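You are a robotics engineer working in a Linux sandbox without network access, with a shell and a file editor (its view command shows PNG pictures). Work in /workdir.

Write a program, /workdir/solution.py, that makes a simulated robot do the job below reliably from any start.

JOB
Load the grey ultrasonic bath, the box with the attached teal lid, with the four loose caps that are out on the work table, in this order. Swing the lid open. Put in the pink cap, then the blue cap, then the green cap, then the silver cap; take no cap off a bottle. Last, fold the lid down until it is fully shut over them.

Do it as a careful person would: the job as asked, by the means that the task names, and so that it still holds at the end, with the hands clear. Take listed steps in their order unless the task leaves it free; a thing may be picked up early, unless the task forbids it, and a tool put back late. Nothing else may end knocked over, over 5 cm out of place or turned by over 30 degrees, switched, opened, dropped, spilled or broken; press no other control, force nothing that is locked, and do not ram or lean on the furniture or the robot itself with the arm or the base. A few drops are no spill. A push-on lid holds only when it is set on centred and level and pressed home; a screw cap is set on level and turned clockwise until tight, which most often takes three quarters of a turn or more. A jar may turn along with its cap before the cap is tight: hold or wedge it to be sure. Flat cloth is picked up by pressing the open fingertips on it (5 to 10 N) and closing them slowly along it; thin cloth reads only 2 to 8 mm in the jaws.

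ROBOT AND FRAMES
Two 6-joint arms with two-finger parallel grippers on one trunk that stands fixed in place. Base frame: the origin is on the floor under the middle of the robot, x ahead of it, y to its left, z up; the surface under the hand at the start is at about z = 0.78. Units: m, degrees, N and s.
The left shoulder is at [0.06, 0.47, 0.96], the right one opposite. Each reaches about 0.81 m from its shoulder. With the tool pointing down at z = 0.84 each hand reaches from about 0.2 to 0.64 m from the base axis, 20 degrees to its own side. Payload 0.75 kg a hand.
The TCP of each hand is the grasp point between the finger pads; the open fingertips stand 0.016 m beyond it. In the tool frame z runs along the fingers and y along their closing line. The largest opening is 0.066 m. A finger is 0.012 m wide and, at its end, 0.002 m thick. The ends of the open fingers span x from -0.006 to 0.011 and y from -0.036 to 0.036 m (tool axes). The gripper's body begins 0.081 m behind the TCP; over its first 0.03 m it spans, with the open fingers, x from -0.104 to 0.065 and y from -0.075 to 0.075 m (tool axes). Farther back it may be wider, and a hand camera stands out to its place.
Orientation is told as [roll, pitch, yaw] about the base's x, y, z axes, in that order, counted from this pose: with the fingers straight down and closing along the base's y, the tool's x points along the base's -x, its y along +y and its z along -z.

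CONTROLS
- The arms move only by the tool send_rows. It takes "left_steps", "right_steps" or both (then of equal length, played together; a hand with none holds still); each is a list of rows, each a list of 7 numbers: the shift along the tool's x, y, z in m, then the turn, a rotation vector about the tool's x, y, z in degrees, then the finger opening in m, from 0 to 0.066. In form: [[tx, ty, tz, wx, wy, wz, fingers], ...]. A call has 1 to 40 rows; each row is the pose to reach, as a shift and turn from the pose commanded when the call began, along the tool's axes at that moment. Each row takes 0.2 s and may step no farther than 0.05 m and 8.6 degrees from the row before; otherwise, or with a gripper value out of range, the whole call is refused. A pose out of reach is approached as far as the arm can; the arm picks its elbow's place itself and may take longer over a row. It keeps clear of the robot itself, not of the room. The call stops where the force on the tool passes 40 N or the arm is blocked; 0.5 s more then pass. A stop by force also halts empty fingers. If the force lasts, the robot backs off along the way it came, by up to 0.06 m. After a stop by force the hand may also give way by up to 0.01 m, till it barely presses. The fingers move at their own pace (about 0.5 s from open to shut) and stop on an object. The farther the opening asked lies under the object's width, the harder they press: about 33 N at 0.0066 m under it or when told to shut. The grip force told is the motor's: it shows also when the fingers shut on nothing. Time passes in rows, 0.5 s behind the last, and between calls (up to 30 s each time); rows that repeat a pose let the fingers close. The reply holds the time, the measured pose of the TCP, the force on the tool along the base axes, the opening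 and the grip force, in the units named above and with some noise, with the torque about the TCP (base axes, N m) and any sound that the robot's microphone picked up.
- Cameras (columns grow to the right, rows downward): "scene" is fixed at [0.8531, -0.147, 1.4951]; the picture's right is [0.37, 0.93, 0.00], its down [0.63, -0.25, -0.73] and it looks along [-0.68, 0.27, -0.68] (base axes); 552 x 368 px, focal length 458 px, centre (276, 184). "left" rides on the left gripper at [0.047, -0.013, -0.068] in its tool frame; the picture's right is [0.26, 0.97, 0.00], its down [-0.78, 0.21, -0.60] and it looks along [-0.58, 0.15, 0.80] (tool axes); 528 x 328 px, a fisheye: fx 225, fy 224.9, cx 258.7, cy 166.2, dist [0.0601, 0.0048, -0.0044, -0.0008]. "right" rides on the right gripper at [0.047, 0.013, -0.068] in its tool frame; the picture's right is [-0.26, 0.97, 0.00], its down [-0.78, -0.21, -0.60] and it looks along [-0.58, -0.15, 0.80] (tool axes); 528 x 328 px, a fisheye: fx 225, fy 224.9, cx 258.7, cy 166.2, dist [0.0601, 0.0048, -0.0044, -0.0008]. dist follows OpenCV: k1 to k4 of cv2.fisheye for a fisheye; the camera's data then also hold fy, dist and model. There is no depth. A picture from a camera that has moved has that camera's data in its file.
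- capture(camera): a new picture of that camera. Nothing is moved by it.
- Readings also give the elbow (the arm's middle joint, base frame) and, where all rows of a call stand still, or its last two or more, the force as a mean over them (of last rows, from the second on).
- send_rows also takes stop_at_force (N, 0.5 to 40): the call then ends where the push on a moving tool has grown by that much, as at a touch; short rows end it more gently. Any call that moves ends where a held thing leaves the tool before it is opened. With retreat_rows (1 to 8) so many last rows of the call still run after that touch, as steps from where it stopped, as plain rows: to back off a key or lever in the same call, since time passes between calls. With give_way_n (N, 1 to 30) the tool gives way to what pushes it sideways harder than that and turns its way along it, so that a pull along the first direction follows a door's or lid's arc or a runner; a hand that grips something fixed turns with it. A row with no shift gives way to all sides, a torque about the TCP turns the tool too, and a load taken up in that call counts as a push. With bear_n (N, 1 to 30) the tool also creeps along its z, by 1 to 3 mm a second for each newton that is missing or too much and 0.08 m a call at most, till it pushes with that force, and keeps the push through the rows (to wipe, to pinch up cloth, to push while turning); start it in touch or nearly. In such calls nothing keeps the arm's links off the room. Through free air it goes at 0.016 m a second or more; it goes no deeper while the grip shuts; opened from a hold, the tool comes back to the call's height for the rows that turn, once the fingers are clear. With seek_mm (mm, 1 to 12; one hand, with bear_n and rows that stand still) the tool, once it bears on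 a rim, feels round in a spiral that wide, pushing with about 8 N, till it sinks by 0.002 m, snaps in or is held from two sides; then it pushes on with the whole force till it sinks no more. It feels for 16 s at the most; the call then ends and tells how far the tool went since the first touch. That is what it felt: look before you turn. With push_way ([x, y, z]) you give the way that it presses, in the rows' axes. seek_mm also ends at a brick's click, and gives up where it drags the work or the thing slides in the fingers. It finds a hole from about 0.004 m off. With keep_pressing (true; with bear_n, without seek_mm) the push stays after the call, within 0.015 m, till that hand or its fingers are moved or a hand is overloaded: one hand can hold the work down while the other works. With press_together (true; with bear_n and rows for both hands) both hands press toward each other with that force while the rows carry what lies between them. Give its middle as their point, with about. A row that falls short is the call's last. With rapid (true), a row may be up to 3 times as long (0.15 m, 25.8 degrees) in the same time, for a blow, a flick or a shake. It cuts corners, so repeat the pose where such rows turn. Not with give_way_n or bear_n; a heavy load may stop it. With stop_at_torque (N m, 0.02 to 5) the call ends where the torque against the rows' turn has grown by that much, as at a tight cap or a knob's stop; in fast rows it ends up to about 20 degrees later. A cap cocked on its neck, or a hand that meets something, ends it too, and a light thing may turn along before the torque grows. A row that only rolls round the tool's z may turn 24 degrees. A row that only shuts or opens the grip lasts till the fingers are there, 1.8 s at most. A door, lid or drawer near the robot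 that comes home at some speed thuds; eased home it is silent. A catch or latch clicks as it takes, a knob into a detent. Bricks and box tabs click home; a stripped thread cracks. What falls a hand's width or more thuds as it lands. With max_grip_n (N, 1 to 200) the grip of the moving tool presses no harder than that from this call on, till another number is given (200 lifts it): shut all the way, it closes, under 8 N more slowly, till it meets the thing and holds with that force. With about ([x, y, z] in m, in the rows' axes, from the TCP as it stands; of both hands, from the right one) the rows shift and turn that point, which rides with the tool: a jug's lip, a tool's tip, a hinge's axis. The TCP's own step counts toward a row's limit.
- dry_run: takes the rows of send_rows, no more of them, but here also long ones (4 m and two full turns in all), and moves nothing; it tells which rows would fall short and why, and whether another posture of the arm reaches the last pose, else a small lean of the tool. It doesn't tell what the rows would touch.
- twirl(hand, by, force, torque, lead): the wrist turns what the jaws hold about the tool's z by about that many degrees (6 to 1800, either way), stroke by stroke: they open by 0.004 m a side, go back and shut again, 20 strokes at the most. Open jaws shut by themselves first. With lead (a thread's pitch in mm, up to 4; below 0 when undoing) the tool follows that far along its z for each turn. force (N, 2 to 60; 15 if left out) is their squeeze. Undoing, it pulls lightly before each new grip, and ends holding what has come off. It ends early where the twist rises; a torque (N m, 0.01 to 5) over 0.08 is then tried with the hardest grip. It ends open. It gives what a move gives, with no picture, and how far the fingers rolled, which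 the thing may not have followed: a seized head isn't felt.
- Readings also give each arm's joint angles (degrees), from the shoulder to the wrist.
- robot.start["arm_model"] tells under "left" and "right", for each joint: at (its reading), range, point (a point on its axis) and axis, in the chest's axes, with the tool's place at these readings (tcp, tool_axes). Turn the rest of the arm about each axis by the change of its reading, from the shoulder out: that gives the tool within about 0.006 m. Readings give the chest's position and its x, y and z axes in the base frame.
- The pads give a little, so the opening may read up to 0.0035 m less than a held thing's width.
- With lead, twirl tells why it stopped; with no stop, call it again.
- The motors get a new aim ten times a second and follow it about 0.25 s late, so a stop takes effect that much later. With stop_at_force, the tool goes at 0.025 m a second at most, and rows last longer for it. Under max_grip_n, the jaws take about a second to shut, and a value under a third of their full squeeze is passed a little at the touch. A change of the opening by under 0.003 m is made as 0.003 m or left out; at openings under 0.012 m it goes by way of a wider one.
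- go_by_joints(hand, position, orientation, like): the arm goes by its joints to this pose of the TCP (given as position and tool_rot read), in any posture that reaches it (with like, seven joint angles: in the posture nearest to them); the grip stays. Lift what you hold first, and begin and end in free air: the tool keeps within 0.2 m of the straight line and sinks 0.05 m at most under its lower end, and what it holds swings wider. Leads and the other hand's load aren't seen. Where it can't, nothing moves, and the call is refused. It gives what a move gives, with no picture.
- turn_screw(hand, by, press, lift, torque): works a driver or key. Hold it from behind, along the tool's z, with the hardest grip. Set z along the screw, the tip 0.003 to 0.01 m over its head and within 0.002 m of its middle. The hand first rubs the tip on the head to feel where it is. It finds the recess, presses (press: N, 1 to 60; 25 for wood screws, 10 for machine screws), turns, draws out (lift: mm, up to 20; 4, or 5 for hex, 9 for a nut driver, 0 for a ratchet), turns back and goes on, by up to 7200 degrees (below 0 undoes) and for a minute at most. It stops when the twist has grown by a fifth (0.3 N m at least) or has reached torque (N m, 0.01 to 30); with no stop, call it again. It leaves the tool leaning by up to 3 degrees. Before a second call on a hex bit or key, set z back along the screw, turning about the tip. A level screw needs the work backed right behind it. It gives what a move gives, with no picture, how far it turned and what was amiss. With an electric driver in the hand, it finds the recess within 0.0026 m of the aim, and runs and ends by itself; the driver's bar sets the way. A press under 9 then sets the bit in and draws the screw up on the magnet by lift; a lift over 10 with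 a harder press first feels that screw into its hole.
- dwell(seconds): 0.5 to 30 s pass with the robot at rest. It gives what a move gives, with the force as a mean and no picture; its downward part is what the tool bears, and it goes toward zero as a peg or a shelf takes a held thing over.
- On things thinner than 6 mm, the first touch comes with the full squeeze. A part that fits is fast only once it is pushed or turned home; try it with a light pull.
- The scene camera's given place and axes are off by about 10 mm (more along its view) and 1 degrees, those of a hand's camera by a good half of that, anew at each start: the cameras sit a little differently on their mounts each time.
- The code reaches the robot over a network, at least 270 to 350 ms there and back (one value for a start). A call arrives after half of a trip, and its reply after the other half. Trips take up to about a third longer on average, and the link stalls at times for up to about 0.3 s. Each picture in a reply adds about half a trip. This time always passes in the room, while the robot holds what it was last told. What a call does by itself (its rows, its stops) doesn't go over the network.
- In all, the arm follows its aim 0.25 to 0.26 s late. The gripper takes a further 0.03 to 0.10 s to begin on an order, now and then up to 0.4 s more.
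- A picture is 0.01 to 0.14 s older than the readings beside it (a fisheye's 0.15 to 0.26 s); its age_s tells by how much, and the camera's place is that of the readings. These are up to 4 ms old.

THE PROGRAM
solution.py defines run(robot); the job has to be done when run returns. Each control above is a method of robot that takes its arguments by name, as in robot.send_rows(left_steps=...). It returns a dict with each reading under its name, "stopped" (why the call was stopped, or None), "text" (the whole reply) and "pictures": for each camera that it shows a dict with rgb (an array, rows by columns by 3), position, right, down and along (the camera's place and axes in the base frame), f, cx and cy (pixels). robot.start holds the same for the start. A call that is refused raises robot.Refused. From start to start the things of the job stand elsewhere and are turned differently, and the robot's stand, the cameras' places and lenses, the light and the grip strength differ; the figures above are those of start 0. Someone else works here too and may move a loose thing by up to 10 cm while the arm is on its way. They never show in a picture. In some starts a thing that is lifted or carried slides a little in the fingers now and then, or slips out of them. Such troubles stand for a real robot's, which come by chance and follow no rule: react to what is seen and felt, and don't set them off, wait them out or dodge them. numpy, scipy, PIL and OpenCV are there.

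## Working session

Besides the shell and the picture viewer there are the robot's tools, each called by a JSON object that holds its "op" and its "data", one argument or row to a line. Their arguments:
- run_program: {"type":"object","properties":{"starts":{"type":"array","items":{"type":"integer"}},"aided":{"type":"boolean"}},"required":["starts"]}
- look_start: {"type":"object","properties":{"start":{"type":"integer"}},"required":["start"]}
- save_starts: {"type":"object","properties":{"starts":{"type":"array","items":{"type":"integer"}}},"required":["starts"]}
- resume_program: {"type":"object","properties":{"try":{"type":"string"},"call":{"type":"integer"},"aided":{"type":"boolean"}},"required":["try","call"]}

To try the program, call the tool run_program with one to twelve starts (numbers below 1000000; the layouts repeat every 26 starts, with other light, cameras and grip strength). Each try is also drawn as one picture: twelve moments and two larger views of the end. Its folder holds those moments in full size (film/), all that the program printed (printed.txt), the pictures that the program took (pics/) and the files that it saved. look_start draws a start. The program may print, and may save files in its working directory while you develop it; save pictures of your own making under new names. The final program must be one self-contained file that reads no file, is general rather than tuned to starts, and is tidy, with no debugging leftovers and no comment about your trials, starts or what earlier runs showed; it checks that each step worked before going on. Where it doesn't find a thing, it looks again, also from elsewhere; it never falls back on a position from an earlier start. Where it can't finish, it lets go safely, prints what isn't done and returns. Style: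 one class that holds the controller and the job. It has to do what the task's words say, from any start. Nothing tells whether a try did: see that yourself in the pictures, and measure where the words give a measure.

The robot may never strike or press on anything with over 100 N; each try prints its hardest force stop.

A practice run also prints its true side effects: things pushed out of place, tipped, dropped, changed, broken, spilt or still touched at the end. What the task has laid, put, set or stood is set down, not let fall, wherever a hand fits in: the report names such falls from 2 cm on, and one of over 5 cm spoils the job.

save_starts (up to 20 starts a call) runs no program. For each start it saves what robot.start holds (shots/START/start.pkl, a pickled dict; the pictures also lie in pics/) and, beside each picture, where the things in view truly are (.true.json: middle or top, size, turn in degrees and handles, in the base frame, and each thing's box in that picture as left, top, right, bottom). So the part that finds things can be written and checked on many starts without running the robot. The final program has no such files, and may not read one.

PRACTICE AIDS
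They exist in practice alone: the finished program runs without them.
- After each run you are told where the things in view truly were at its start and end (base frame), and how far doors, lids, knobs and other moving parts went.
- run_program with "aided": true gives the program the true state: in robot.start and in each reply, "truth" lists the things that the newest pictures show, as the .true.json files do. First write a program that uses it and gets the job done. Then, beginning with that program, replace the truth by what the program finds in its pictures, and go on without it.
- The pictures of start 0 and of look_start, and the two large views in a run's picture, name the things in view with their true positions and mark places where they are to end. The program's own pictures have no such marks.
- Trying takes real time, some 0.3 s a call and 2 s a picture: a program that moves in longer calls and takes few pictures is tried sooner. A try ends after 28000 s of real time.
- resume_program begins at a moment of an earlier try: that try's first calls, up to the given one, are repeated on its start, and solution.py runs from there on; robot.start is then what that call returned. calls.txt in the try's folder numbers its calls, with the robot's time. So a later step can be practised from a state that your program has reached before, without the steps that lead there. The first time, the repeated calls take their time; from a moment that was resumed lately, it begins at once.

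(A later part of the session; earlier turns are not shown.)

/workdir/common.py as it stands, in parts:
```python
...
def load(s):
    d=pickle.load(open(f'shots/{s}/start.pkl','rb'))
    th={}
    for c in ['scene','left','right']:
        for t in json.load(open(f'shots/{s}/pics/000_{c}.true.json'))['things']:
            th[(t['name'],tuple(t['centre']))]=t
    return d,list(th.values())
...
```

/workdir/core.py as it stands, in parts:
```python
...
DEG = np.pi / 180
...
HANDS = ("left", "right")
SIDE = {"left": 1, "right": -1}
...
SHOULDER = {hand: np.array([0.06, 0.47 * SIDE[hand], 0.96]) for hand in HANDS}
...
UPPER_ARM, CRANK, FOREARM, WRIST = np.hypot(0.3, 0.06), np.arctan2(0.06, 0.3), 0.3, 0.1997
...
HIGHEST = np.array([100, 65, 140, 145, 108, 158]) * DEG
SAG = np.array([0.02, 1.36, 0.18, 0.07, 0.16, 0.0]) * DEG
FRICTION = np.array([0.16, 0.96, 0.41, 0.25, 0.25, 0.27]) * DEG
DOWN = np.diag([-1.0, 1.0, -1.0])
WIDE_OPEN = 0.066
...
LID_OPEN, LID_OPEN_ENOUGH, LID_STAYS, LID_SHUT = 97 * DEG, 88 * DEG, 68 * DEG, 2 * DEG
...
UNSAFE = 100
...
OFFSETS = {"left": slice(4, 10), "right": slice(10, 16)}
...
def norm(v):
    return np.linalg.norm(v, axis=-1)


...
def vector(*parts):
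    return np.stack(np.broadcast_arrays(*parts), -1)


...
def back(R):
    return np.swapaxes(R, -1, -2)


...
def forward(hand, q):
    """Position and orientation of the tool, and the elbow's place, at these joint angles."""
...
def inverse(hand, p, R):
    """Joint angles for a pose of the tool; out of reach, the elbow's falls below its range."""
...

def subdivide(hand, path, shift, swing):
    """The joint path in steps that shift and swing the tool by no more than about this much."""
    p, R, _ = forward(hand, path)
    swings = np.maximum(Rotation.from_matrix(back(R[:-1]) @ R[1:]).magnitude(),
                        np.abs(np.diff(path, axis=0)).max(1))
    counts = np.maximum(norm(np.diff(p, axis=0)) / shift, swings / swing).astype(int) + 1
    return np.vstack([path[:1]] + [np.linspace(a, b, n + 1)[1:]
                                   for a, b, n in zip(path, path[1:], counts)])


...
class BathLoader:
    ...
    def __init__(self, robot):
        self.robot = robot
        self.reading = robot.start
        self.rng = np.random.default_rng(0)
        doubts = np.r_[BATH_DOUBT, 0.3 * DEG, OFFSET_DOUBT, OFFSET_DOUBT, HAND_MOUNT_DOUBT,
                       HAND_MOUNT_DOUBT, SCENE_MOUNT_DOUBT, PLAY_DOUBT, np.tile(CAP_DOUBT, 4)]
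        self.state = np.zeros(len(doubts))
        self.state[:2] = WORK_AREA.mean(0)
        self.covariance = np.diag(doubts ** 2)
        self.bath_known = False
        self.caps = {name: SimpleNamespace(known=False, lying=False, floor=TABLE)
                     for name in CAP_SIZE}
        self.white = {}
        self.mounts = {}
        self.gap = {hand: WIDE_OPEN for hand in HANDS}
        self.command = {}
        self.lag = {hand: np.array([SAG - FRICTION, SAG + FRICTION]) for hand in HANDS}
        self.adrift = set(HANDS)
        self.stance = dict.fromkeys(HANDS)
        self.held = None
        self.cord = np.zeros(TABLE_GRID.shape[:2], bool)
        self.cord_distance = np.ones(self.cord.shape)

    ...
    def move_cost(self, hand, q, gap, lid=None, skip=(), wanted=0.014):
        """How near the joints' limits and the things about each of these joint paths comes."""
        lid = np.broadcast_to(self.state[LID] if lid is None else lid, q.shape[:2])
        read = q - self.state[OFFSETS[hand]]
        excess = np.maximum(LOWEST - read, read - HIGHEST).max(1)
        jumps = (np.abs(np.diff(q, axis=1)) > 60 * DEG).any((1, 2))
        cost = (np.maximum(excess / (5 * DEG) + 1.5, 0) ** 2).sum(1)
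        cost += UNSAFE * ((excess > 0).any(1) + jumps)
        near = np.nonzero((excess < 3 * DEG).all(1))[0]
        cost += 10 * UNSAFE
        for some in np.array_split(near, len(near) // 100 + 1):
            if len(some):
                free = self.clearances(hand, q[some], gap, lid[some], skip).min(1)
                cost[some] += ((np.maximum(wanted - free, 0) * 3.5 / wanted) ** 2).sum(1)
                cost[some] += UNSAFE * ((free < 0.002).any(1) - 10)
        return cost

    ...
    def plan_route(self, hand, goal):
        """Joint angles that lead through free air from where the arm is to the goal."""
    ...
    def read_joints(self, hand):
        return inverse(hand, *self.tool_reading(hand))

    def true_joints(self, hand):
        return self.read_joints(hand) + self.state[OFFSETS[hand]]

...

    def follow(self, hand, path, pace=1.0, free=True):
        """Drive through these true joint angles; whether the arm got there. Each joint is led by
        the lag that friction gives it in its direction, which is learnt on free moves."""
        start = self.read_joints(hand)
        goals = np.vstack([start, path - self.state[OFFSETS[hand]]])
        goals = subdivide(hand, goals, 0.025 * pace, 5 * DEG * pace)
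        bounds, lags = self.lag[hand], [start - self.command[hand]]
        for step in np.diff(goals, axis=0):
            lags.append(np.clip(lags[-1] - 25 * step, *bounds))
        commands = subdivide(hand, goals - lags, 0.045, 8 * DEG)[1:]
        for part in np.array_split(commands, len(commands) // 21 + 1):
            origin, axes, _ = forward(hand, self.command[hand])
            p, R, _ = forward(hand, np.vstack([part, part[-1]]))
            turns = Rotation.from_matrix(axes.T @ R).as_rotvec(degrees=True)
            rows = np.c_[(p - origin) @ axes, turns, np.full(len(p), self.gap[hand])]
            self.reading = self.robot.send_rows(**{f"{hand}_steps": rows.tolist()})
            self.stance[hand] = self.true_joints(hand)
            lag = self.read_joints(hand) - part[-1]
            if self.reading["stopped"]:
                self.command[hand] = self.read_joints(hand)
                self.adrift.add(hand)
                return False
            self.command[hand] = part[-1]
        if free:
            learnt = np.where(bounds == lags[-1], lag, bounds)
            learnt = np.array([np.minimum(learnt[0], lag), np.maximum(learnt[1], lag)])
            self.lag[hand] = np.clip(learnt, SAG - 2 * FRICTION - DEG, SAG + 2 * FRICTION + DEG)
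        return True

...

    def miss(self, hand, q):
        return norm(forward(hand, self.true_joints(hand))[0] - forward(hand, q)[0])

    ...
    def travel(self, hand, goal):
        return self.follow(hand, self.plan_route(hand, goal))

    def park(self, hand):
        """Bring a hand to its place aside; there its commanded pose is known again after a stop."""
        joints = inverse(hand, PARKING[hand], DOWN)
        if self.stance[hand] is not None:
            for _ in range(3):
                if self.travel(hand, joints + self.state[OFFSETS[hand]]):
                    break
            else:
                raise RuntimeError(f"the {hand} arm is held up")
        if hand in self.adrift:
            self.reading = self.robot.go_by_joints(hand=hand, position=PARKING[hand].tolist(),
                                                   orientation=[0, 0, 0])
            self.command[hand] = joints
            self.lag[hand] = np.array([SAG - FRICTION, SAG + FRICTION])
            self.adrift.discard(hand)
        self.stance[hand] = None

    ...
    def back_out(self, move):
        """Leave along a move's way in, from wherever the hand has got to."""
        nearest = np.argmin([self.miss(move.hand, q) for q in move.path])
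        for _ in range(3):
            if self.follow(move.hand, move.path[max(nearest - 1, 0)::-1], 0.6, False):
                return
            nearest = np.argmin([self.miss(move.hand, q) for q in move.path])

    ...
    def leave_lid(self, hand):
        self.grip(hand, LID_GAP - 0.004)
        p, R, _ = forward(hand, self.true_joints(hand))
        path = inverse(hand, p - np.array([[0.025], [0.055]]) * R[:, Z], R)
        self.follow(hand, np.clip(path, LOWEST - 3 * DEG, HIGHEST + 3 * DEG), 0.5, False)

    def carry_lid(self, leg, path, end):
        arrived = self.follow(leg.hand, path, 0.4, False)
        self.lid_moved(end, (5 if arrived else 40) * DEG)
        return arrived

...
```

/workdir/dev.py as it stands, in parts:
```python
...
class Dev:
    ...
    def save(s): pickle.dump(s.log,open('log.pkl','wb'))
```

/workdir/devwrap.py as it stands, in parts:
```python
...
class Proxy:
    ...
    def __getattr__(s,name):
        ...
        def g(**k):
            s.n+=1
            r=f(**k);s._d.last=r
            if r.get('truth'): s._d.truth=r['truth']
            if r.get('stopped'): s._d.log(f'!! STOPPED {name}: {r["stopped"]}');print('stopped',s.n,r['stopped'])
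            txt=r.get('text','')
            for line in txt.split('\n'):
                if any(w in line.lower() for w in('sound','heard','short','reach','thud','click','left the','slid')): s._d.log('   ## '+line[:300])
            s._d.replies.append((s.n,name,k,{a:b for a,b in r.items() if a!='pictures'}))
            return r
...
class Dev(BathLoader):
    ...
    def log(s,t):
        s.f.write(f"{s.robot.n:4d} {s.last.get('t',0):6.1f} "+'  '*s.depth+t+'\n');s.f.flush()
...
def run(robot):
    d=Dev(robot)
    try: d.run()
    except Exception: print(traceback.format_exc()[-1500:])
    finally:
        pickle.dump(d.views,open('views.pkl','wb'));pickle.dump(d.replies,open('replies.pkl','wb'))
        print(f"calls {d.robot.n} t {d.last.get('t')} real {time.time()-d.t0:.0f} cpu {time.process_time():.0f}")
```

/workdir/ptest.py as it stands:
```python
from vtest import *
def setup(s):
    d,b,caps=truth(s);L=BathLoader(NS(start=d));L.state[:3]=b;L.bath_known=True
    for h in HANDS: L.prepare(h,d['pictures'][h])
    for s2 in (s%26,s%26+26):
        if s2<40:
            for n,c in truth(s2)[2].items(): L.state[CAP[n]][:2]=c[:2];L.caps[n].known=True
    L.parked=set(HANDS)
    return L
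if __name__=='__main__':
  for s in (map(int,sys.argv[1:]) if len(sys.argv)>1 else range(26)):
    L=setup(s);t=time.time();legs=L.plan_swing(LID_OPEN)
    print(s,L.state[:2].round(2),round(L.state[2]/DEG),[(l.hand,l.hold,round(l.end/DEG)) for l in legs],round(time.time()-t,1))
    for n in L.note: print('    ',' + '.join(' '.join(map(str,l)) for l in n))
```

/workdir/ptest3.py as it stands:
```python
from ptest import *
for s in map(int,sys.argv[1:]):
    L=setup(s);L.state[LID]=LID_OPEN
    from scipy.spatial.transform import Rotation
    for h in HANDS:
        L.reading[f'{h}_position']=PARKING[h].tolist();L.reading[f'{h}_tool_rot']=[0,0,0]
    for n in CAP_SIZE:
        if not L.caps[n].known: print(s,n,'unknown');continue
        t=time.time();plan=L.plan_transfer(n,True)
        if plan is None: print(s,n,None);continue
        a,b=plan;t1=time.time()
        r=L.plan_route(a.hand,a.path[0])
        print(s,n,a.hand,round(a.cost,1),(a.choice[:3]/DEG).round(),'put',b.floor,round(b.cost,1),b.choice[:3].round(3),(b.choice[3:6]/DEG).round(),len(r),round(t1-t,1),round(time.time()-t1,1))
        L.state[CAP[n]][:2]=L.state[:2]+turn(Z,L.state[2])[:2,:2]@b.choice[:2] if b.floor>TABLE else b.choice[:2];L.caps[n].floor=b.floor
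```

View /workdir/v/a.png

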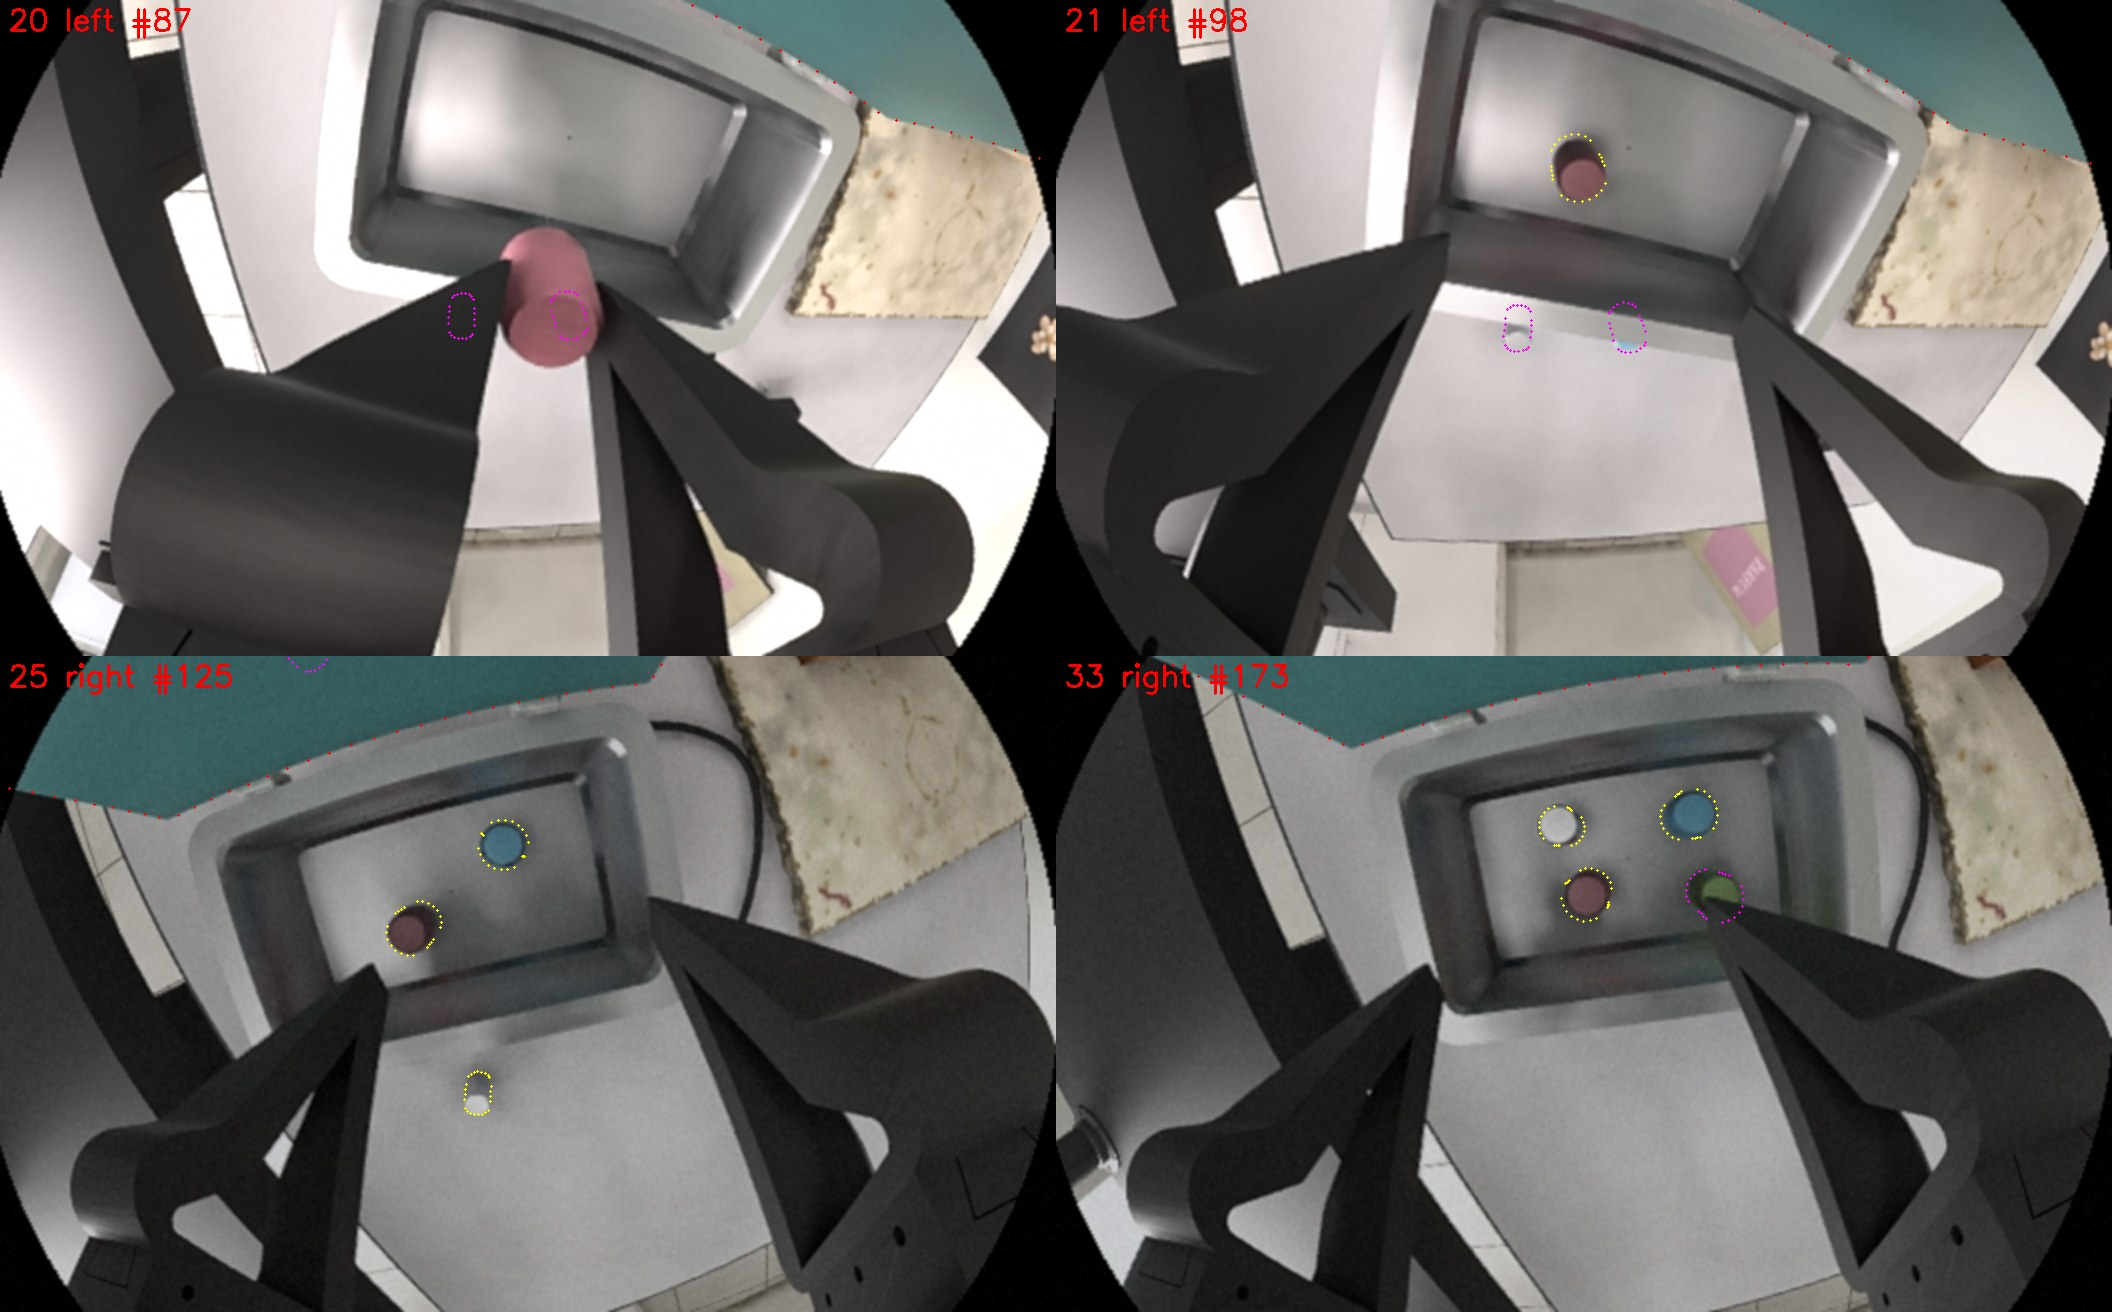

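```bash
cd /workdir && cat > lagv.py <<'E'
import sys,pickle,numpy as np
from core import *
np.set_printoptions(precision=2,suppress=True,linewidth=220)
R=pickle.load(open(sys.argv[1]+'/replies.pkl','rb'))
rng=[tuple(map(int,a.split('-'))) for a in sys.argv[2:]]
cmd={};prev={}
def rd(r,h): return np.array(r[h+'_position']),Rotation.from_euler('xyz',r[h+'_tool_rot'],degrees=True).as_matrix()@DOWN
for n,name,k,r in R:
    if name=='go_by_joints': h=k['hand'];cmd[h]=(np.array(k['position']),DOWN.copy());prev[h]=(inverse(h,*cmd[h]),inverse(h,*rd(r,h)))
    if name=='send_rows':
        for h in HANDS:
            if h+'_steps' in k:
                row=np.array(k[h+'_steps'][-1]);p,A=cmd[h]
                cmd[h]=(p+A@row[:3],A@Rotation.from_rotvec(row[3:6],degrees=True).as_matrix())
                if r['stopped']: cmd[h]=rd(r,h)
                qc,qr=inverse(h,*cmd[h]),inverse(h,*rd(r,h))
                if any(a<=n<=b for a,b in rng): print(n,h[0],len(k[h+'_steps']),'dcmd',(qc-prev[h][0])/DEG,'dread',(qr-prev[h][1])/DEG,'lag',(qr-qc)/DEG,'q',(qr/DEG).round()[:5])
                prev[h]=(qc,qr)
E
python3 lagv.py runs/013_start0 49-59 88-95 113-122 180-185 164-170
```

```text
50 l 2 dcmd [0. 0. 0. 0. 0. 0.] dread [ 0.    0.32 -0.56 -0.    0.23  0.02] lag [ 0.06  0.28  1.04 -0.12 -0.18  0.03] q [-53.  44.  36.   3.  90.]
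51 l 5 dcmd [ 0.37  1.23  3.35  0.04 -4.65  0.08] dread [ 0.22  1.59  1.59  0.12 -3.75 -0.02] lag [-0.09  0.64 -0.72 -0.04  0.72 -0.07] q [-53.  46.  38.   3.  86.]
52 l 2 dcmd [ 0.   -1.38  2.32 -0.   -1.13  0.09] dread [ 0.03  0.05  2.   -0.01 -0.93  0.05] lag [-0.06  2.08 -1.04 -0.05  0.92 -0.11] q [-53.  46.  40.   3.  85.]
53 l 2 dcmd [-0.   -0.74  0.32  0.   -0.2  -0.  ] dread [ 0.01 -0.    1.55 -0.   -1.13  0.  ] lag [-0.05  2.82  0.19 -0.05 -0.01 -0.11] q [-53.  46.  42.   3.  84.]
54 l 2 dcmd [ 0.   -0.74 -1.23 -0.    0.93  0.  ] dread [ 0.02 -0.72 -0.2  -0.    0.51 -0.01] lag [-0.03  2.84  1.21 -0.05 -0.43 -0.12] q [-53.  45.  41.   3.  85.]
55 l 3 dcmd [ 0.24  3.19  1.8  -0.06 -3.43 -0.07] dread [ 0.16  0.73  0.55 -0.01 -2.83 -0.03] lag [-0.11  0.37 -0.04 -0.    0.17 -0.07] q [-53.  46.  42.   3.  82.]
56 l 2 dcmd [ 0.08  0.27  1.25  0.   -0.6  -0.  ] dread [ 0.04  0.52  1.51  0.02 -0.62 -0.06] lag [-0.16  0.62  0.21  0.01  0.15 -0.13] q [-53.  46.  43.   3.  81.]
57 l 2 dcmd [ 0.   -2.47 -0.26 -0.    0.    0.  ] dread [ 0.05 -0.07  0.12 -0.08 -0.12  0.06] lag [-0.11  3.01  0.59 -0.07  0.03 -0.07] q [-53.  46.  44.   3.  81.]
58 l 2 dcmd [-0.   -0.18 -0.37  0.    0.14  0.  ] dread [ 0.02 -0.42  0.03 -0.   -0.16 -0.02] lag [-0.08  2.77  0.98 -0.07 -0.27 -0.1 ] q [-53.  46.  44.   3.  81.]
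59 l 2 dcmd [0. 0. 0. 0. 0. 0.] dread [ 0.04 -0.23  0.05 -0.15  0.03  0.07] lag [-0.04  2.54  1.04 -0.22 -0.24 -0.02] q [-53.  45.  44.   3.  81.]
88 l 8 dcmd [-0.06 -2.35 11.01  0.39 -9.73 -0.28] dread [-0.    0.27  9.52  0.35 -8.88  0.31] lag [-0.01  2.96 -1.13 -0.2   0.93  0.41] q [-53.  47.  43.   1.  87.]
89 l 2 dcmd [ 0.   -1.33  1.5  -0.   -0.85 -0.6 ] dread [-0.   -0.9   1.86  0.33 -1.09 -0.93] lag [-0.01  3.39 -0.76  0.12  0.69  0.07] q [-53.  46.  45.   1.  86.]
90 l 2 dcmd [ 0.   -0.43 -0.37 -0.28  0.24  0.34] dread [-0.01 -0.33  0.09 -0.    0.24 -0.  ] lag [-0.01  3.49 -0.3   0.4   0.68 -0.27] q [-53.  46.  45.   1.  86.]
91 l 2 dcmd [ 0.   -0.1  -0.46 -0.28  0.    0.34] dread [ 0.02 -0.3  -0.17 -0.38 -0.17  0.31] lag [ 0.    3.3  -0.01  0.3   0.51 -0.29] q [-53.  46.  45.   1.  86.]
92 l 5 dcmd [-0.02  4.12  5.59  0.13 -6.66 -0.27] dread [-0.04  1.27  5.33 -0.23 -6.81  0.27] lag [-0.02  0.44 -0.27 -0.06  0.36  0.25] q [-53.  47.  50.   1.  79.]
93 l 2 dcmd [-0.   -2.86  0.26  0.36  0.15 -0.54] dread [ 0.   -0.33  0.56  0.39 -0.16 -0.55] lag [-0.01  2.97  0.03 -0.03  0.06  0.24] q [-53.  47.  51.   1.  79.]
94 l 3 dcmd [ 0.04  3.68  1.81 -0.   -2.74 -0.12] dread [ 0.01  1.37  1.2  -0.05 -2.36 -0.22] lag [-0.04  0.66 -0.57 -0.08  0.44  0.14] q [-53.  48.  52.   1.  77.]
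95 l 2 dcmd [0. 0. 0. 0. 0. 0.] dread [ 0.02  0.11  0.34  0.   -0.3   0.02] lag [-0.02  0.76 -0.24 -0.08  0.13  0.16] q [-53.  48.  52.   1.  77.]
113 r 7 dcmd [ 0.05  4.45  1.7   1.4  -3.85  0.51] dread [ 0.    4.75  0.1   1.06 -2.65  0.8 ] lag [-0.29  0.36  0.28 -0.34  0.28  0.08] q [50. 46. 48.  3. 68.]
114 r 2 dcmd [-0.   -0.99 -1.88 -0.51 -1.2  -0.28] dread [ 0.1   0.07 -1.46 -0.29 -1.25 -0.26] lag [-0.2   1.42  0.71 -0.12  0.23  0.11] q [50. 46. 47.  3. 67.]
115 r 2 dcmd [ 0.   -0.38  1.59  0.34 -0.    0.  ] dread [ 0.    0.03  0.77  0.13 -0.19 -0.05] lag [-0.19  1.83 -0.11 -0.34  0.04  0.06] q [50. 46. 48.  3. 66.]
116 r 2 dcmd [ 0.   -0.41  0.39 -0.    0.24  0.  ] dread [ 0.02 -0.07  0.71 -0.03  0.02  0.03] lag [-0.17  2.17  0.2  -0.36 -0.18  0.1 ] q [50. 46. 48.  3. 66.]
117 r 5 dcmd [ 0.07  5.96 -1.59  0.04 -3.51 -0.05] dread [ 0.05  4.62 -1.63 -0.   -2.68 -0.11] lag [-0.18  0.83  0.16 -0.41  0.66  0.03] q [51. 51. 47.  3. 64.]
118 r 2 dcmd [ 0.   -1.81  0.55  0.   -0.84  0.  ] dread [ 0.02  0.03  0.65  0.04 -1.56 -0.03] lag [-0.16  2.67  0.26 -0.37 -0.06  0.  ] q [51. 51. 47.  3. 62.]
119 r 2 dcmd [ 0.   -0.5  -0.1  -0.    0.72  0.09] dread [ 0.02 -0.44  0.56 -0.06 -0.03  0.03] lag [-0.14  2.73  0.92 -0.42 -0.82 -0.06] q [51. 50. 48.  3. 62.]
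120 r 2 dcmd [ 0.    0.   -0.66  0.    0.76  0.  ] dread [-0.01  0.02 -1.2   0.09  1.79  0.04] lag [-0.15  2.75  0.38 -0.33  0.21 -0.02] q [51. 50. 47.  3. 64.]
121 r 3 dcmd [ 0.04  4.42 -0.56 -0.23 -2.53  0.02] dread [-0.02  2.35 -0.35 -0.03 -2.14  0.02] lag [-0.21  0.68  0.59 -0.13  0.6  -0.03] q [51. 52. 46.  3. 62.]
122 r 2 dcmd [0. 0. 0. 0. 0. 0.] dread [ 0.01 -0.1   0.18 -0.   -0.3   0.03] lag [-0.2   0.58  0.77 -0.14  0.29  0.  ] q [51. 52. 47.  3. 62.]
164 r 5 dcmd [ 0.74  4.85 -1.28  0.15 -3.46  0.08] dread [ 0.71  5.21 -1.19 -0.   -2.89  0.14] lag [-0.26  0.36  1.11 -0.46  0.1  -0.1 ] q [52. 47. 54. 10. 63.]
165 r 2 dcmd [ 0.   -1.15 -0.08  0.15 -0.57  0.  ] dread [ 0.07  0.05 -0.28  0.08 -0.41  0.05] lag [-0.19  1.56  0.91 -0.53  0.26 -0.05] q [52. 47. 54. 10. 62.]
166 r 2 dcmd [ 0.   -0.42  0.2   0.   -0.16 -0.11] dread [-0.04 -0.02 -0.03  0.33 -0.47 -0.19] lag [-0.22  1.96  0.68 -0.2  -0.04 -0.12] q [52. 47. 54. 11. 62.]
167 r 2 dcmd [-0.   -0.39  0.23 -0.26  0.3   0.  ] dread [ 0.03 -0.03 -0.03 -0.54  0.15  0.2 ] lag [-0.2   2.32  0.42 -0.49 -0.19  0.08] q [52. 47. 54. 10. 62.]
168 r 3 dcmd [ 0.31  4.25 -0.87  0.32 -1.41 -0.06] dread [ 0.28  2.09 -0.15  0.14 -1.26 -0.  ] lag [-0.22  0.15  1.13 -0.66 -0.04  0.14] q [53. 49. 54. 10. 61.]
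169 r 2 dcmd [ 0.    0.21 -0.72  0.18 -0.15  0.  ] dread [ 0.05  0.47 -0.91  0.21 -0.01  0.01] lag [-0.17  0.41  0.94 -0.63  0.1   0.14] q [53. 49. 53. 11. 61.]
170 r 2 dcmd [0. 0. 0. 0. 0. 0.] dread [-0.01  0.09 -0.13  0.25 -0.3   0.06] lag [-0.18  0.5   0.8  -0.38 -0.19  0.2 ] q [53. 49. 53. 11. 61.]
180 l 5 dcmd [-4.53  0.05 -1.9  -3.31 -2.99 -1.72] dread [-4.41 -0.02 -1.85 -3.23 -2.78 -1.16] lag [0.19 0.11 0.71 0.53 0.03 0.35] q [ -16.   37.  100. -105.   88.]
181 l 4 dcmd [-3.19  0.43 -1.08 -2.37 -2.48 -0.71] dread [-3.19  0.63 -1.25 -2.28 -2.26 -0.99] lag [0.18 0.31 0.55 0.63 0.26 0.08] q [ -19.   37.   99. -108.   86.]
182 l 2 dcmd [ 0.   -1.47  0.85 -0.09 -0.22  0.58] dread [-0.05  0.04  0.02 -0.11 -0.34  0.22] lag [ 0.13  1.82 -0.28  0.61  0.14 -0.28] q [ -19.   37.   99. -108.   85.]
183 l 2 dcmd [-0.   -0.43  0.14  0.    0.12 -0.  ] dread [-0.03 -0.11  0.37 -0.08 -0.24 -0.01] lag [ 0.1   2.14 -0.05  0.53 -0.22 -0.28] q [ -19.   37.   99. -108.   85.]
184 l 2 dcmd [ 0.12 -0.32 -0.83  0.1   0.36 -0.  ] dread [ 0.02 -0.01 -0.06  0.04  0.27 -0.01] lag [ 0.01  2.45  0.72  0.47 -0.31 -0.29] q [ -19.   37.   99. -108.   85.]
185 l 2 dcmd [0. 0. 0. 0. 0. 0.] dread [ 0.03 -0.52 -0.13  0.02  0.19  0.25] lag [ 0.03  1.93  0.59  0.49 -0.12 -0.04] q [ -19.   37.   99. -108.   85.]
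```

```bash
cd /workdir && cat > lagfit.py <<'E'
import sys,pickle,numpy as np
from core import *
from PIL import Image
np.set_printoptions(precision=2,suppress=True,linewidth=220)
def rd(r,h): return np.array(r[h+'_position']),Rotation.from_euler('xyz',r[h+'_tool_rot'],degrees=True).as_matrix()@DOWN
D=[]
for d in sys.argv[1:]:
  R=pickle.load(open(d+'/replies.pkl','rb'));cmd={};prev={}
  for n,name,k,r in R:
    if name=='go_by_joints': h=k['hand'];cmd[h]=(np.array(k['position']),DOWN.copy());prev[h]=(inverse(h,*cmd[h]),inverse(h,*rd(r,h)))
    if name=='send_rows':
        for h in HANDS:
            if h+'_steps' in k:
                p,A=cmd[h];qs=[prev[h][0]]
                for row in np.array(k[h+'_steps']):
                    cmd[h]=(p+A@row[:3],A@Rotation.from_rotvec(row[3:6],degrees=True).as_matrix());qs.append(inverse(h,*cmd[h]))
                qr=inverse(h,*rd(r,h));qs=np.array(qs)
                if r['stopped']: cmd[h]=rd(r,h)
                else:
                    dq=np.diff(qs,axis=0);dq=dq[np.abs(dq).max(1)>1e-6]
                    if len(dq)>=3:
                        last=dq[-3:];mono=(np.sign(last)==np.sign(last[-1])).all(0)&(np.abs(last.sum(0))>2*DEG)&(np.abs(qr-prev[h][1])>1*DEG)
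                        pp,RR,el=forward(h,qr);w=pp-WRIST*RR[:,2]
                        D.append(np.r_[SIDE[h],np.sign(last[-1])*mono,(qr-qs[-1])/DEG,norm((w-SHOULDER[h])[:2]),norm((pp-SHOULDER[h])[:2]),qr/DEG,last[-1]/DEG])
                prev[h]=(inverse(h,*cmd[h]),qr)
D=np.array(D);print(D.shape)
im=np.full((700,1500,3),255,np.uint8)
for j in range(6):
    x0,y0=(j%3)*500,(j//3)*350
    cv2.rectangle(im,(x0,y0),(x0+499,y0+349),(0,0,0),1)
    for v in range(-2,5): cv2.line(im,(x0,y0+250-50*v),(x0+499,y0+250-50*v),(200,200,200) if v else (0,0,0),1)
    for row in D:
        s=row[1+j]
        if s: cv2.circle(im,(int(x0+(0.5*row[13]+0.5*row[14])*700),int(y0+250-50*row[7+j])),3,(255,0,0) if s>0 else (0,0,255),-1 if row[0]>0 else 1)
    for s in(1,-1):
        m=D[:,1+j]==s;print(j,s,m.sum(),D[m,7+j].mean().round(2),D[m,7+j].std().round(2),np.polyfit(0.5*(D[m,13]+D[m,14]),D[m,7+j],1))
Image.fromarray(im).save('v/a.png')
E
python3 lagfit.py runs/013_start0
```

```text
(93, 27)
0 1 22 -0.13 0.17 [-0.46  0.05]
0 -1 22 0.19 0.12 [-0.8   0.55]
1 1 31 0.22 0.26 [ 1.53 -0.54]
1 -1 29 2.05 0.67 [5.15 0.  ]
2 1 30 -0.09 0.31 [-0.52  0.12]
2 -1 23 0.98 0.5 [ 2.44 -0.26]
3 1 29 -0.32 0.32 [ 1.4  -0.96]
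3 -1 23 0.32 0.4 [0.45 0.12]
4 1 25 -0.3 0.29 [-0.25 -0.18]
4 -1 34 0.21 0.25 [ 1.41 -0.49]
5 1 34 -0.28 0.22 [-0.35 -0.11]
5 -1 30 0.34 0.33 [-0.86  0.67]
```

View /workdir/v/a.png

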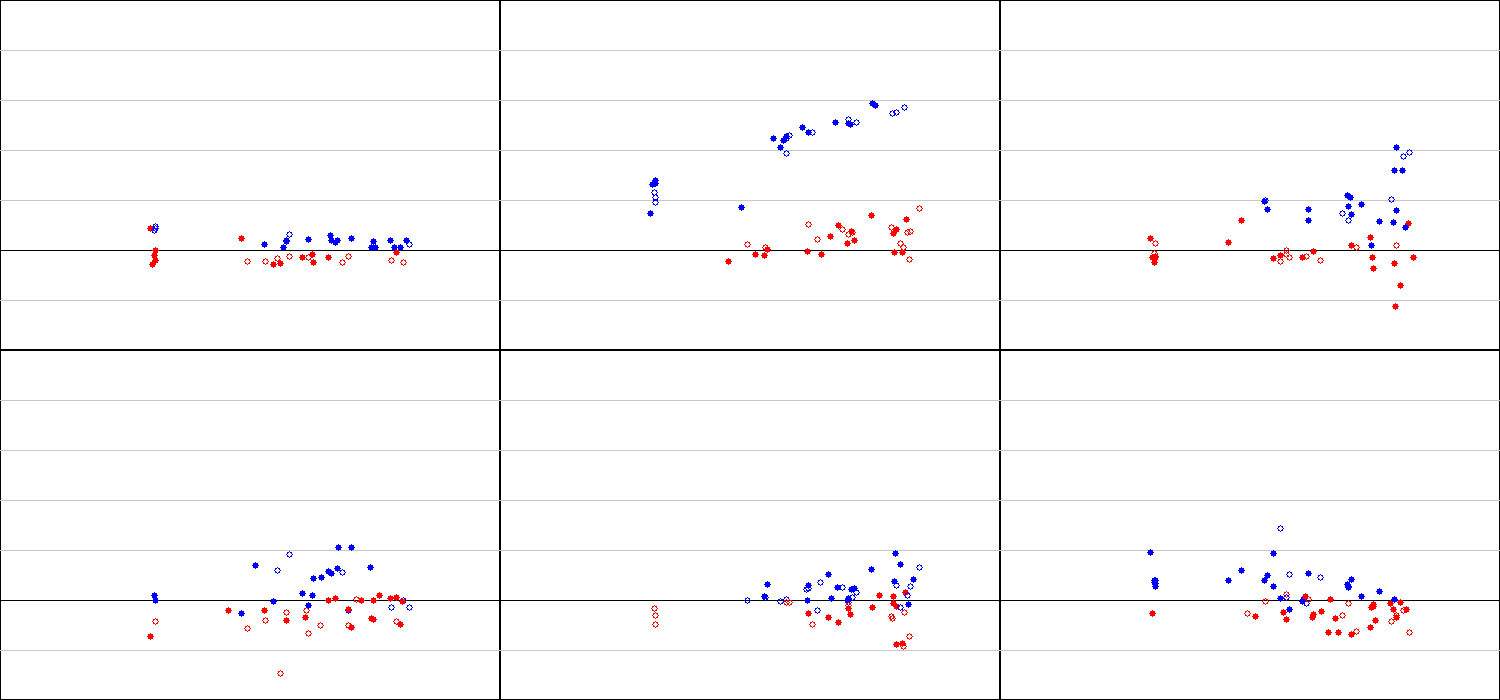

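```bash
cd /workdir && cp core.py old/core_v1.py && python3 - <<'E'
s=open('core.py').read()
def rep(a,b,n=1):
    global s
    assert s.count(a)==n,(a,s.count(a))
    s=s.replace(a,b)
rep('''SAG = np.array([0.02, 1.36, 0.18, 0.07, 0.16, 0.0]) * DEG
FRICTION = np.array([0.16, 0.96, 0.41, 0.25, 0.25, 0.27]) * DEG
''','''# A joint's reading less its command, turning up and turning down; and per metre of the arm's stretch.
LAG = np.array([[-0.14, -0.5, -0.1, -0.25, -0.2, -0.27], [0.17, 0.0, 0.75, 0.3, 0.25, 0.27]]) * DEG
LAG_BY_STRETCH = np.array([[0, 1.5, 0, 0, 0, 0], [0, 5.15, 0, 0, 0, 0]]) * DEG
''')
rep('''    p, R, _ = forward(hand, path)
    swings = np.maximum(Rotation.from_matrix(back(R[:-1]) @ R[1:]).magnitude(),
                        np.abs(np.diff(path, axis=0)).max(1))
    counts = np.maximum(norm(np.diff(p, axis=0)) / shift, swings / swing).astype(int) + 1
    return np.vstack([path[:1]] + [np.linspace(a, b, n + 1)[1:]
                                   for a, b, n in zip(path, path[1:], counts)])
''','''    counts = step_sizes(hand, path, shift, swing).astype(int) + 1
    return np.vstack([path[:1]] + [np.linspace(a, b, n + 1)[1:]
                                   for a, b, n in zip(path, path[1:], counts)])


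def paced(hand, path, pace):
    """The joint path in even steps, which are shorter where the arm is nearly straight."""
    path = subdivide(hand, path, 0.01, 2 * DEG)
    speeds = pace * np.interp(path[1:, 2], [30 * DEG, 60 * DEG], [0.4, 1])
    rows = np.r_[0, np.cumsum(step_sizes(hand, path, 0.036, 7.5 * DEG) / speeds + 1e-9)]
    times = np.linspace(0, rows[-1], int(rows[-1]) + 2)
    return vector(*(np.interp(times, rows, joint) for joint in path.T))


def joint_lags(hand, q):
    """How far friction and weight keep each joint from its command, turning up and turning down."""
    p, R, _ = forward(hand, q)
    return LAG + LAG_BY_STRETCH * norm((p - WRIST / 2 * R[:, Z] - SHOULDER[hand])[:2])
''')
rep('''def subdivide(hand, path, shift, swing):
''','''def step_sizes(hand, path, shift, swing):
    """The steps of a joint path, in units of this shift or this swing."""
    p, R, _ = forward(hand, path)
    swings = np.maximum(Rotation.from_matrix(back(R[:-1]) @ R[1:]).magnitude(),
                        np.abs(np.diff(path, axis=0)).max(1))
    return np.maximum(norm(np.diff(p, axis=0)) / shift, swings / swing)


def subdivide(hand, path, shift, swing):
''')
rep('''        self.lag = {hand: np.array([SAG - FRICTION, SAG + FRICTION]) for hand in HANDS}
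''','''        self.extra_lag = {hand: np.zeros_like(LAG) for hand in HANDS}
''')
a=s.index('    def follow(self');b=s.index('    def miss(self')
s=s[:a]+'''    def follow(self, hand, path, pace=1.0, settle=1, free=True):
        """Drive through these true joint angles; whether the arm got there. Each joint is led by
        the lag that friction gives it in its direction, which is learnt on free moves."""
        start = self.read_joints(hand)
        goals = paced(hand, np.vstack([start, path - self.state[OFFSETS[hand]]]), pace)
        lags = [start - self.command[hand]]
        for goal, step in zip(goals[1:], np.diff(goals, axis=0)):
            bounds = joint_lags(hand, goal) + self.extra_lag[hand]
            lags.append(np.clip(lags[-1] - 25 * step, *bounds))
        commands = subdivide(hand, goals - lags, 0.045, 8.2 * DEG)[1:]
        commands = np.vstack([commands] + settle * [commands[-1]])
        for part in np.array_split(commands, len(commands) // 31 + 1):
            origin, axes, _ = forward(hand, self.command[hand])
            p, R, _ = forward(hand, part)
            turns = Rotation.from_matrix(axes.T @ R).as_rotvec(degrees=True)
            rows = np.c_[(p - origin) @ axes, turns, np.full(len(p), self.gap[hand])]
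            self.reading = self.robot.send_rows(**{f"{hand}_steps": rows.tolist()})
            self.stance[hand] = self.true_joints(hand)
            if self.reading["stopped"]:
                self.command[hand] = self.read_joints(hand)
                self.adrift.add(hand)
                return False
            self.command[hand] = part[-1]
        if free and settle > 1:
            lag = self.read_joints(hand) - commands[-1]
            shown = (bounds == lags[-1]) | [lag < bounds[0], lag > bounds[1]]
            self.extra_lag[hand] = np.clip(self.extra_lag[hand] + 0.7 * shown * (lag - bounds), -DEG, DEG)
        return True

    def reach(self, hand, path, tolerance=0.0015):
        """Follow a short path slowly, then correct till the tool is at its end."""
        arrived = self.follow(hand, path, 0.4, settle=3)
        for _ in range(3):
            now = self.true_joints(hand)
            if not arrived or self.miss(hand, path[-1]) < tolerance:
                break
            goal = np.where(np.abs(path[-1:] - now) > 0.08 * DEG, path[-1:], now)
            arrived = self.follow(hand, goal, settle=3)
        return arrived and self.miss(hand, path[-1]) < tolerance + 0.005

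'''+s[b:]
rep('''        return self.follow(hand, self.plan_route(hand, goal))''','''        return self.follow(hand, self.plan_route(hand, goal), 0.7 if self.held else 1.0)''')
rep('''            self.lag[hand] = np.array([SAG - FRICTION, SAG + FRICTION])
''','')
rep('''move.path[max(nearest - 1, 0)::-1], 0.6, False)''','''move.path[max(nearest - 1, 0)::-1], 0.5)''')
rep('''HIGHEST + 3 * DEG), 0.5, False)''','''HIGHEST + 3 * DEG), 0.4)''')
rep('''        arrived = self.follow(leg.hand, path, 0.4, False)
''','''        """Swing the held lid along a path, and ease it into its end."""
        near = path[-1] + 0.5 * (path[-2] - path[-1])
        arrived = (self.follow(leg.hand, np.vstack([path[:-1], near]), 0.35, settle=0)
                   and self.follow(leg.hand, path[-1:], 0.04 if end < LID_SHUT else 0.2))
''')
rep('''    def follow(self, hand, path, pace=1.0, settle=1, free=True):''','''    def follow(self, hand, path, pace=1.0, settle=1):''')
rep('''        if free and settle > 1:''','''        if settle > 1:''')
rep('''which is learnt on free moves.''','''which is learnt where the arm settles.''')
rep('''        cost += UNSAFE * ((excess > 0).any(1) + jumps)
''','''        cost += (np.maximum(46 * DEG - read[..., 2].min(1), 0) / (8 * DEG)) ** 2
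        cost += UNSAFE * ((excess > 0).any(1) + jumps)
''')
open('core.py','w').write(s)
s=open('devwrap.py').read()
s=s.replace("r=f(**k);s._d.last=r","t=time.time();r=f(**k);s.real[name]=s.real.get(name,0)+time.time()-t\n            if 't' in r: s._d.last=r")
s=s.replace("s.n=0\n","s.n=0;s.real={}\n")
s=s.replace('''cpu {time.process_time():.0f}")''','''cpu {time.process_time():.0f}",{k:round(v) for k,v in d.robot.real.items()})''')
s=s.replace("print('stopped',s.n,r['stopped'])","print('stopped',s.n,r['stopped'][:90])")
s=s.replace("s._d.log('   ## '+line[:300])","s._d.log('   ## '+line[:300]);r.get('stopped') or print(s.n,line[:100])")
open('devwrap.py','w').write(s)
E
grep -n "SAG\|FRICTION\|self.lag" core.py; python3 ptest3.py 0
```

```text
0 pink left 0.1 [69. 11. -0.] put 0.835 7.7 [0.005 0.006 0.006] [-110.   13.   16.] 1 2.7 0.0
0 blue right 0.2 [-60.  19.   0.] put 0.835 4.3 [-0.038  0.021  0.005] [-93.  23.  -9.] 1 2.6 0.0
0 green left 0.0 [64. -4.  0.] put 0.835 10.0 [-0.031 -0.022  0.001] [-99.  -8.  -0.] 3 2.6 0.3
0 silver right 0.1 [-161.   16.   -0.] put 0.835 6.3 [0.041 0.016 0.002] [-101.   16.   15.] 1 2.7 0.0
```

{"op": "run_program", "data": {
  "starts": [2,3,24,12]
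}}

```text
start 2: the program ran to its end; ended at 513 s after 207 calls; force stops 0; side effects: none; picture: runs/014_start2/film.png
truly, at the start (base frame, m): bath lid middle [0.489, -0.005, 0.903], turned to -0.0 degrees (shut 0.0, open 100.0); spray cap middle [0.49, 0.1, 0.794], turned -90.0 degrees; spray cap middle [0.449, -0.201, 0.794], turned -89.0 degrees; spray cap middle [0.41, 0.1, 0.794], turned -90.0 degrees; roll-on cap middle [0.38, -0.2, 0.794], turned -90.0 degrees; bath start button middle [0.451, 0.055, 0.836], slid to -0.0 (shut 0.0, open 0.003); ultrasonic bath middle [0.489, -0.01, 0.842], turned 176.0 degrees; ultrasonic bath cord middle [0.471, -0.194, 0.791]
truly, at the end (base frame, m): bath lid middle [0.489, -0.005, 0.903], turned to -0.0 degrees (shut 0.0, open 100.0); spray cap middle [0.468, -0.026, 0.849], turned -92.0 degrees; bath top [0.489, -0.007, 0.835], turned 176.0 degrees; spray cap middle [0.515, -0.029, 0.849], turned -11.0 degrees; spray cap middle [0.489, 0.006, 0.849], turned -100.0 degrees; roll-on cap middle [0.439, -0.03, 0.849], turned -172.0 degrees; ultrasonic bath cord middle [0.471, -0.194, 0.791]
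truly, parts that move: bath lid turns from 0 (shut) to 100 (open) degrees: -0 at the start, -0 to 98.9 on the way, -0 at the end; bath start button slides from 0 (shut) to 3 (open) mm: -0 at the start, -0 to -0 on the way, -0 at the end
202 heard: thud
The four caps are in the bath and its lid is shut.
calls 207 t 513.0 real 806 cpu 41 {'go_by_joints': 5, 'send_rows': 704, 'capture': 55}

start 3: the program ran to its end; ended at 490 s after 182 calls; force stops 0; side effects: none; picture: runs/014_start3/film.png
truly, at the start (base frame, m): bath lid middle [0.458, -0.03, 0.903], turned to -0.0 degrees (shut 0.0, open 100.0); spray cap middle [0.49, 0.1, 0.794], turned -90.0 degrees; spray cap middle [0.45, -0.2, 0.794], turned -90.0 degrees; spray cap middle [0.41, 0.1, 0.794], turned -90.0 degrees; roll-on cap middle [0.38, -0.2, 0.794], turned -90.0 degrees; ultrasonic bath middle [0.458, -0.025, 0.842], turned -4.0 degrees; ultrasonic bath cord middle [0.58, -0.127, 0.791]
truly, at the end (base frame, m): bath lid middle [0.458, -0.03, 0.903], turned to -0.0 degrees (shut 0.0, open 100.0); bath top [0.458, -0.028, 0.835], turned -4.0 degrees
truly, parts that move: bath lid turns from 0 (shut) to 100 (open) degrees: -0 at the start, -0 to 98.4 on the way, -0 at the end; bath start button slides from 0 (shut) to 3 (open) mm: -0 at the start, -0 to -0 on the way, -0 at the end
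177 heard: thud
The four caps are in the bath and its lid is shut.
calls 182 t 489.8 real 774 cpu 45 {'go_by_joints': 4, 'send_rows': 667, 'capture': 56}

start 24: the program ran to its end; ended at 596 s after 212 calls; force stops 1, the hardest at 40 N; side effects: none; picture: runs/014_start24/film.png
truly, at the start (base frame, m): bath lid middle [0.546, 0.043, 0.903], turned to -0.0 degrees (shut 0.0, open 100.0); spray cap middle [0.49, 0.2, 0.794], turned -90.0 degrees; spray cap middle [0.45, -0.1, 0.794], turned -90.0 degrees; spray cap middle [0.41, 0.2, 0.794], turned -90.0 degrees; roll-on cap middle [0.38, -0.1, 0.794], turned -90.0 degrees; bath start button middle [0.493, -0.006, 0.836], slid to -0.0 (shut 0.0, open 0.003); ultrasonic bath middle [0.551, 0.043, 0.842], turned -84.0 degrees; ultrasonic bath cord middle [0.602, -0.149, 0.818]
truly, at the end (base frame, m): bath lid middle [0.545, 0.043, 0.903], turned to -0.0 degrees (shut 0.0, open 100.0); spray cap middle [0.562, 0.062, 0.849], turned 22.0 degrees; bath top [0.547, 0.043, 0.835], turned -83.0 degrees; spray cap middle [0.565, 0.014, 0.849], turned -56.0 degrees; spray cap middle [0.535, 0.039, 0.849], turned 18.0 degrees; roll-on cap middle [0.541, 0.075, 0.849], turned 137.0 degrees
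truly, parts that move: bath lid turns from 0 (shut) to 100 (open) degrees: -0 at the start, -0 to 96.6 on the way, -0 at the end; bath start button slides from 0 (shut) to 3 (open) mm: -0 at the start, -0 to -0 on the way, -0 at the end
stopped 204 stopped in row 3 (right hand): the force on the tool passed its limit at 40 N (the reading
206 heard: thud
The four caps are in the bath and its lid is shut.
calls 212 t 595.4 real 961 cpu 52 {'go_by_joints': 5, 'send_rows': 839, 'capture': 63}

start 12: the program ran to its end; ended at 519 s after 194 calls; force stops 0; side effects: none; picture: runs/014_start12/film.png
truly, at the start (base frame, m): bath lid middle [0.502, 0.024, 0.903], turned to -0.0 degrees (shut 0.0, open 100.0); spray cap middle [0.49, 0.15, 0.794], turned -90.0 degrees; spray cap middle [0.45, -0.15, 0.794], turned -90.0 degrees; spray cap middle [0.41, 0.15, 0.794], turned -90.0 degrees; roll-on cap middle [0.38, -0.15, 0.794], turned -90.0 degrees; ultrasonic bath cord middle [0.491, -0.094, 0.791]; ultrasonic bath middle [0.497, 0.023, 0.842], turned 110.0 degrees; bath start button middle [0.542, 0.084, 0.836], slid to -0.0 (shut 0.0, open 0.003)
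truly, at the end (base frame, m): bath lid middle [0.502, 0.025, 0.903], turned to -0.0 degrees (shut 0.0, open 100.0); bath top [0.5, 0.024, 0.835], turned 110.0 degrees
truly, parts that move: bath lid turns from 0 (shut) to 100 (open) degrees: -0 at the start, -0 to 100 on the way, -0 at the end; bath start button slides from 0 (shut) to 3 (open) mm: -0 at the start, -0 to -0 on the way, -0 at the end
The four caps are in the bath and its lid is shut.
calls 194 t 519.2 real 847 cpu 42 {'go_by_joints': 5, 'send_rows': 747, 'capture': 51}
```

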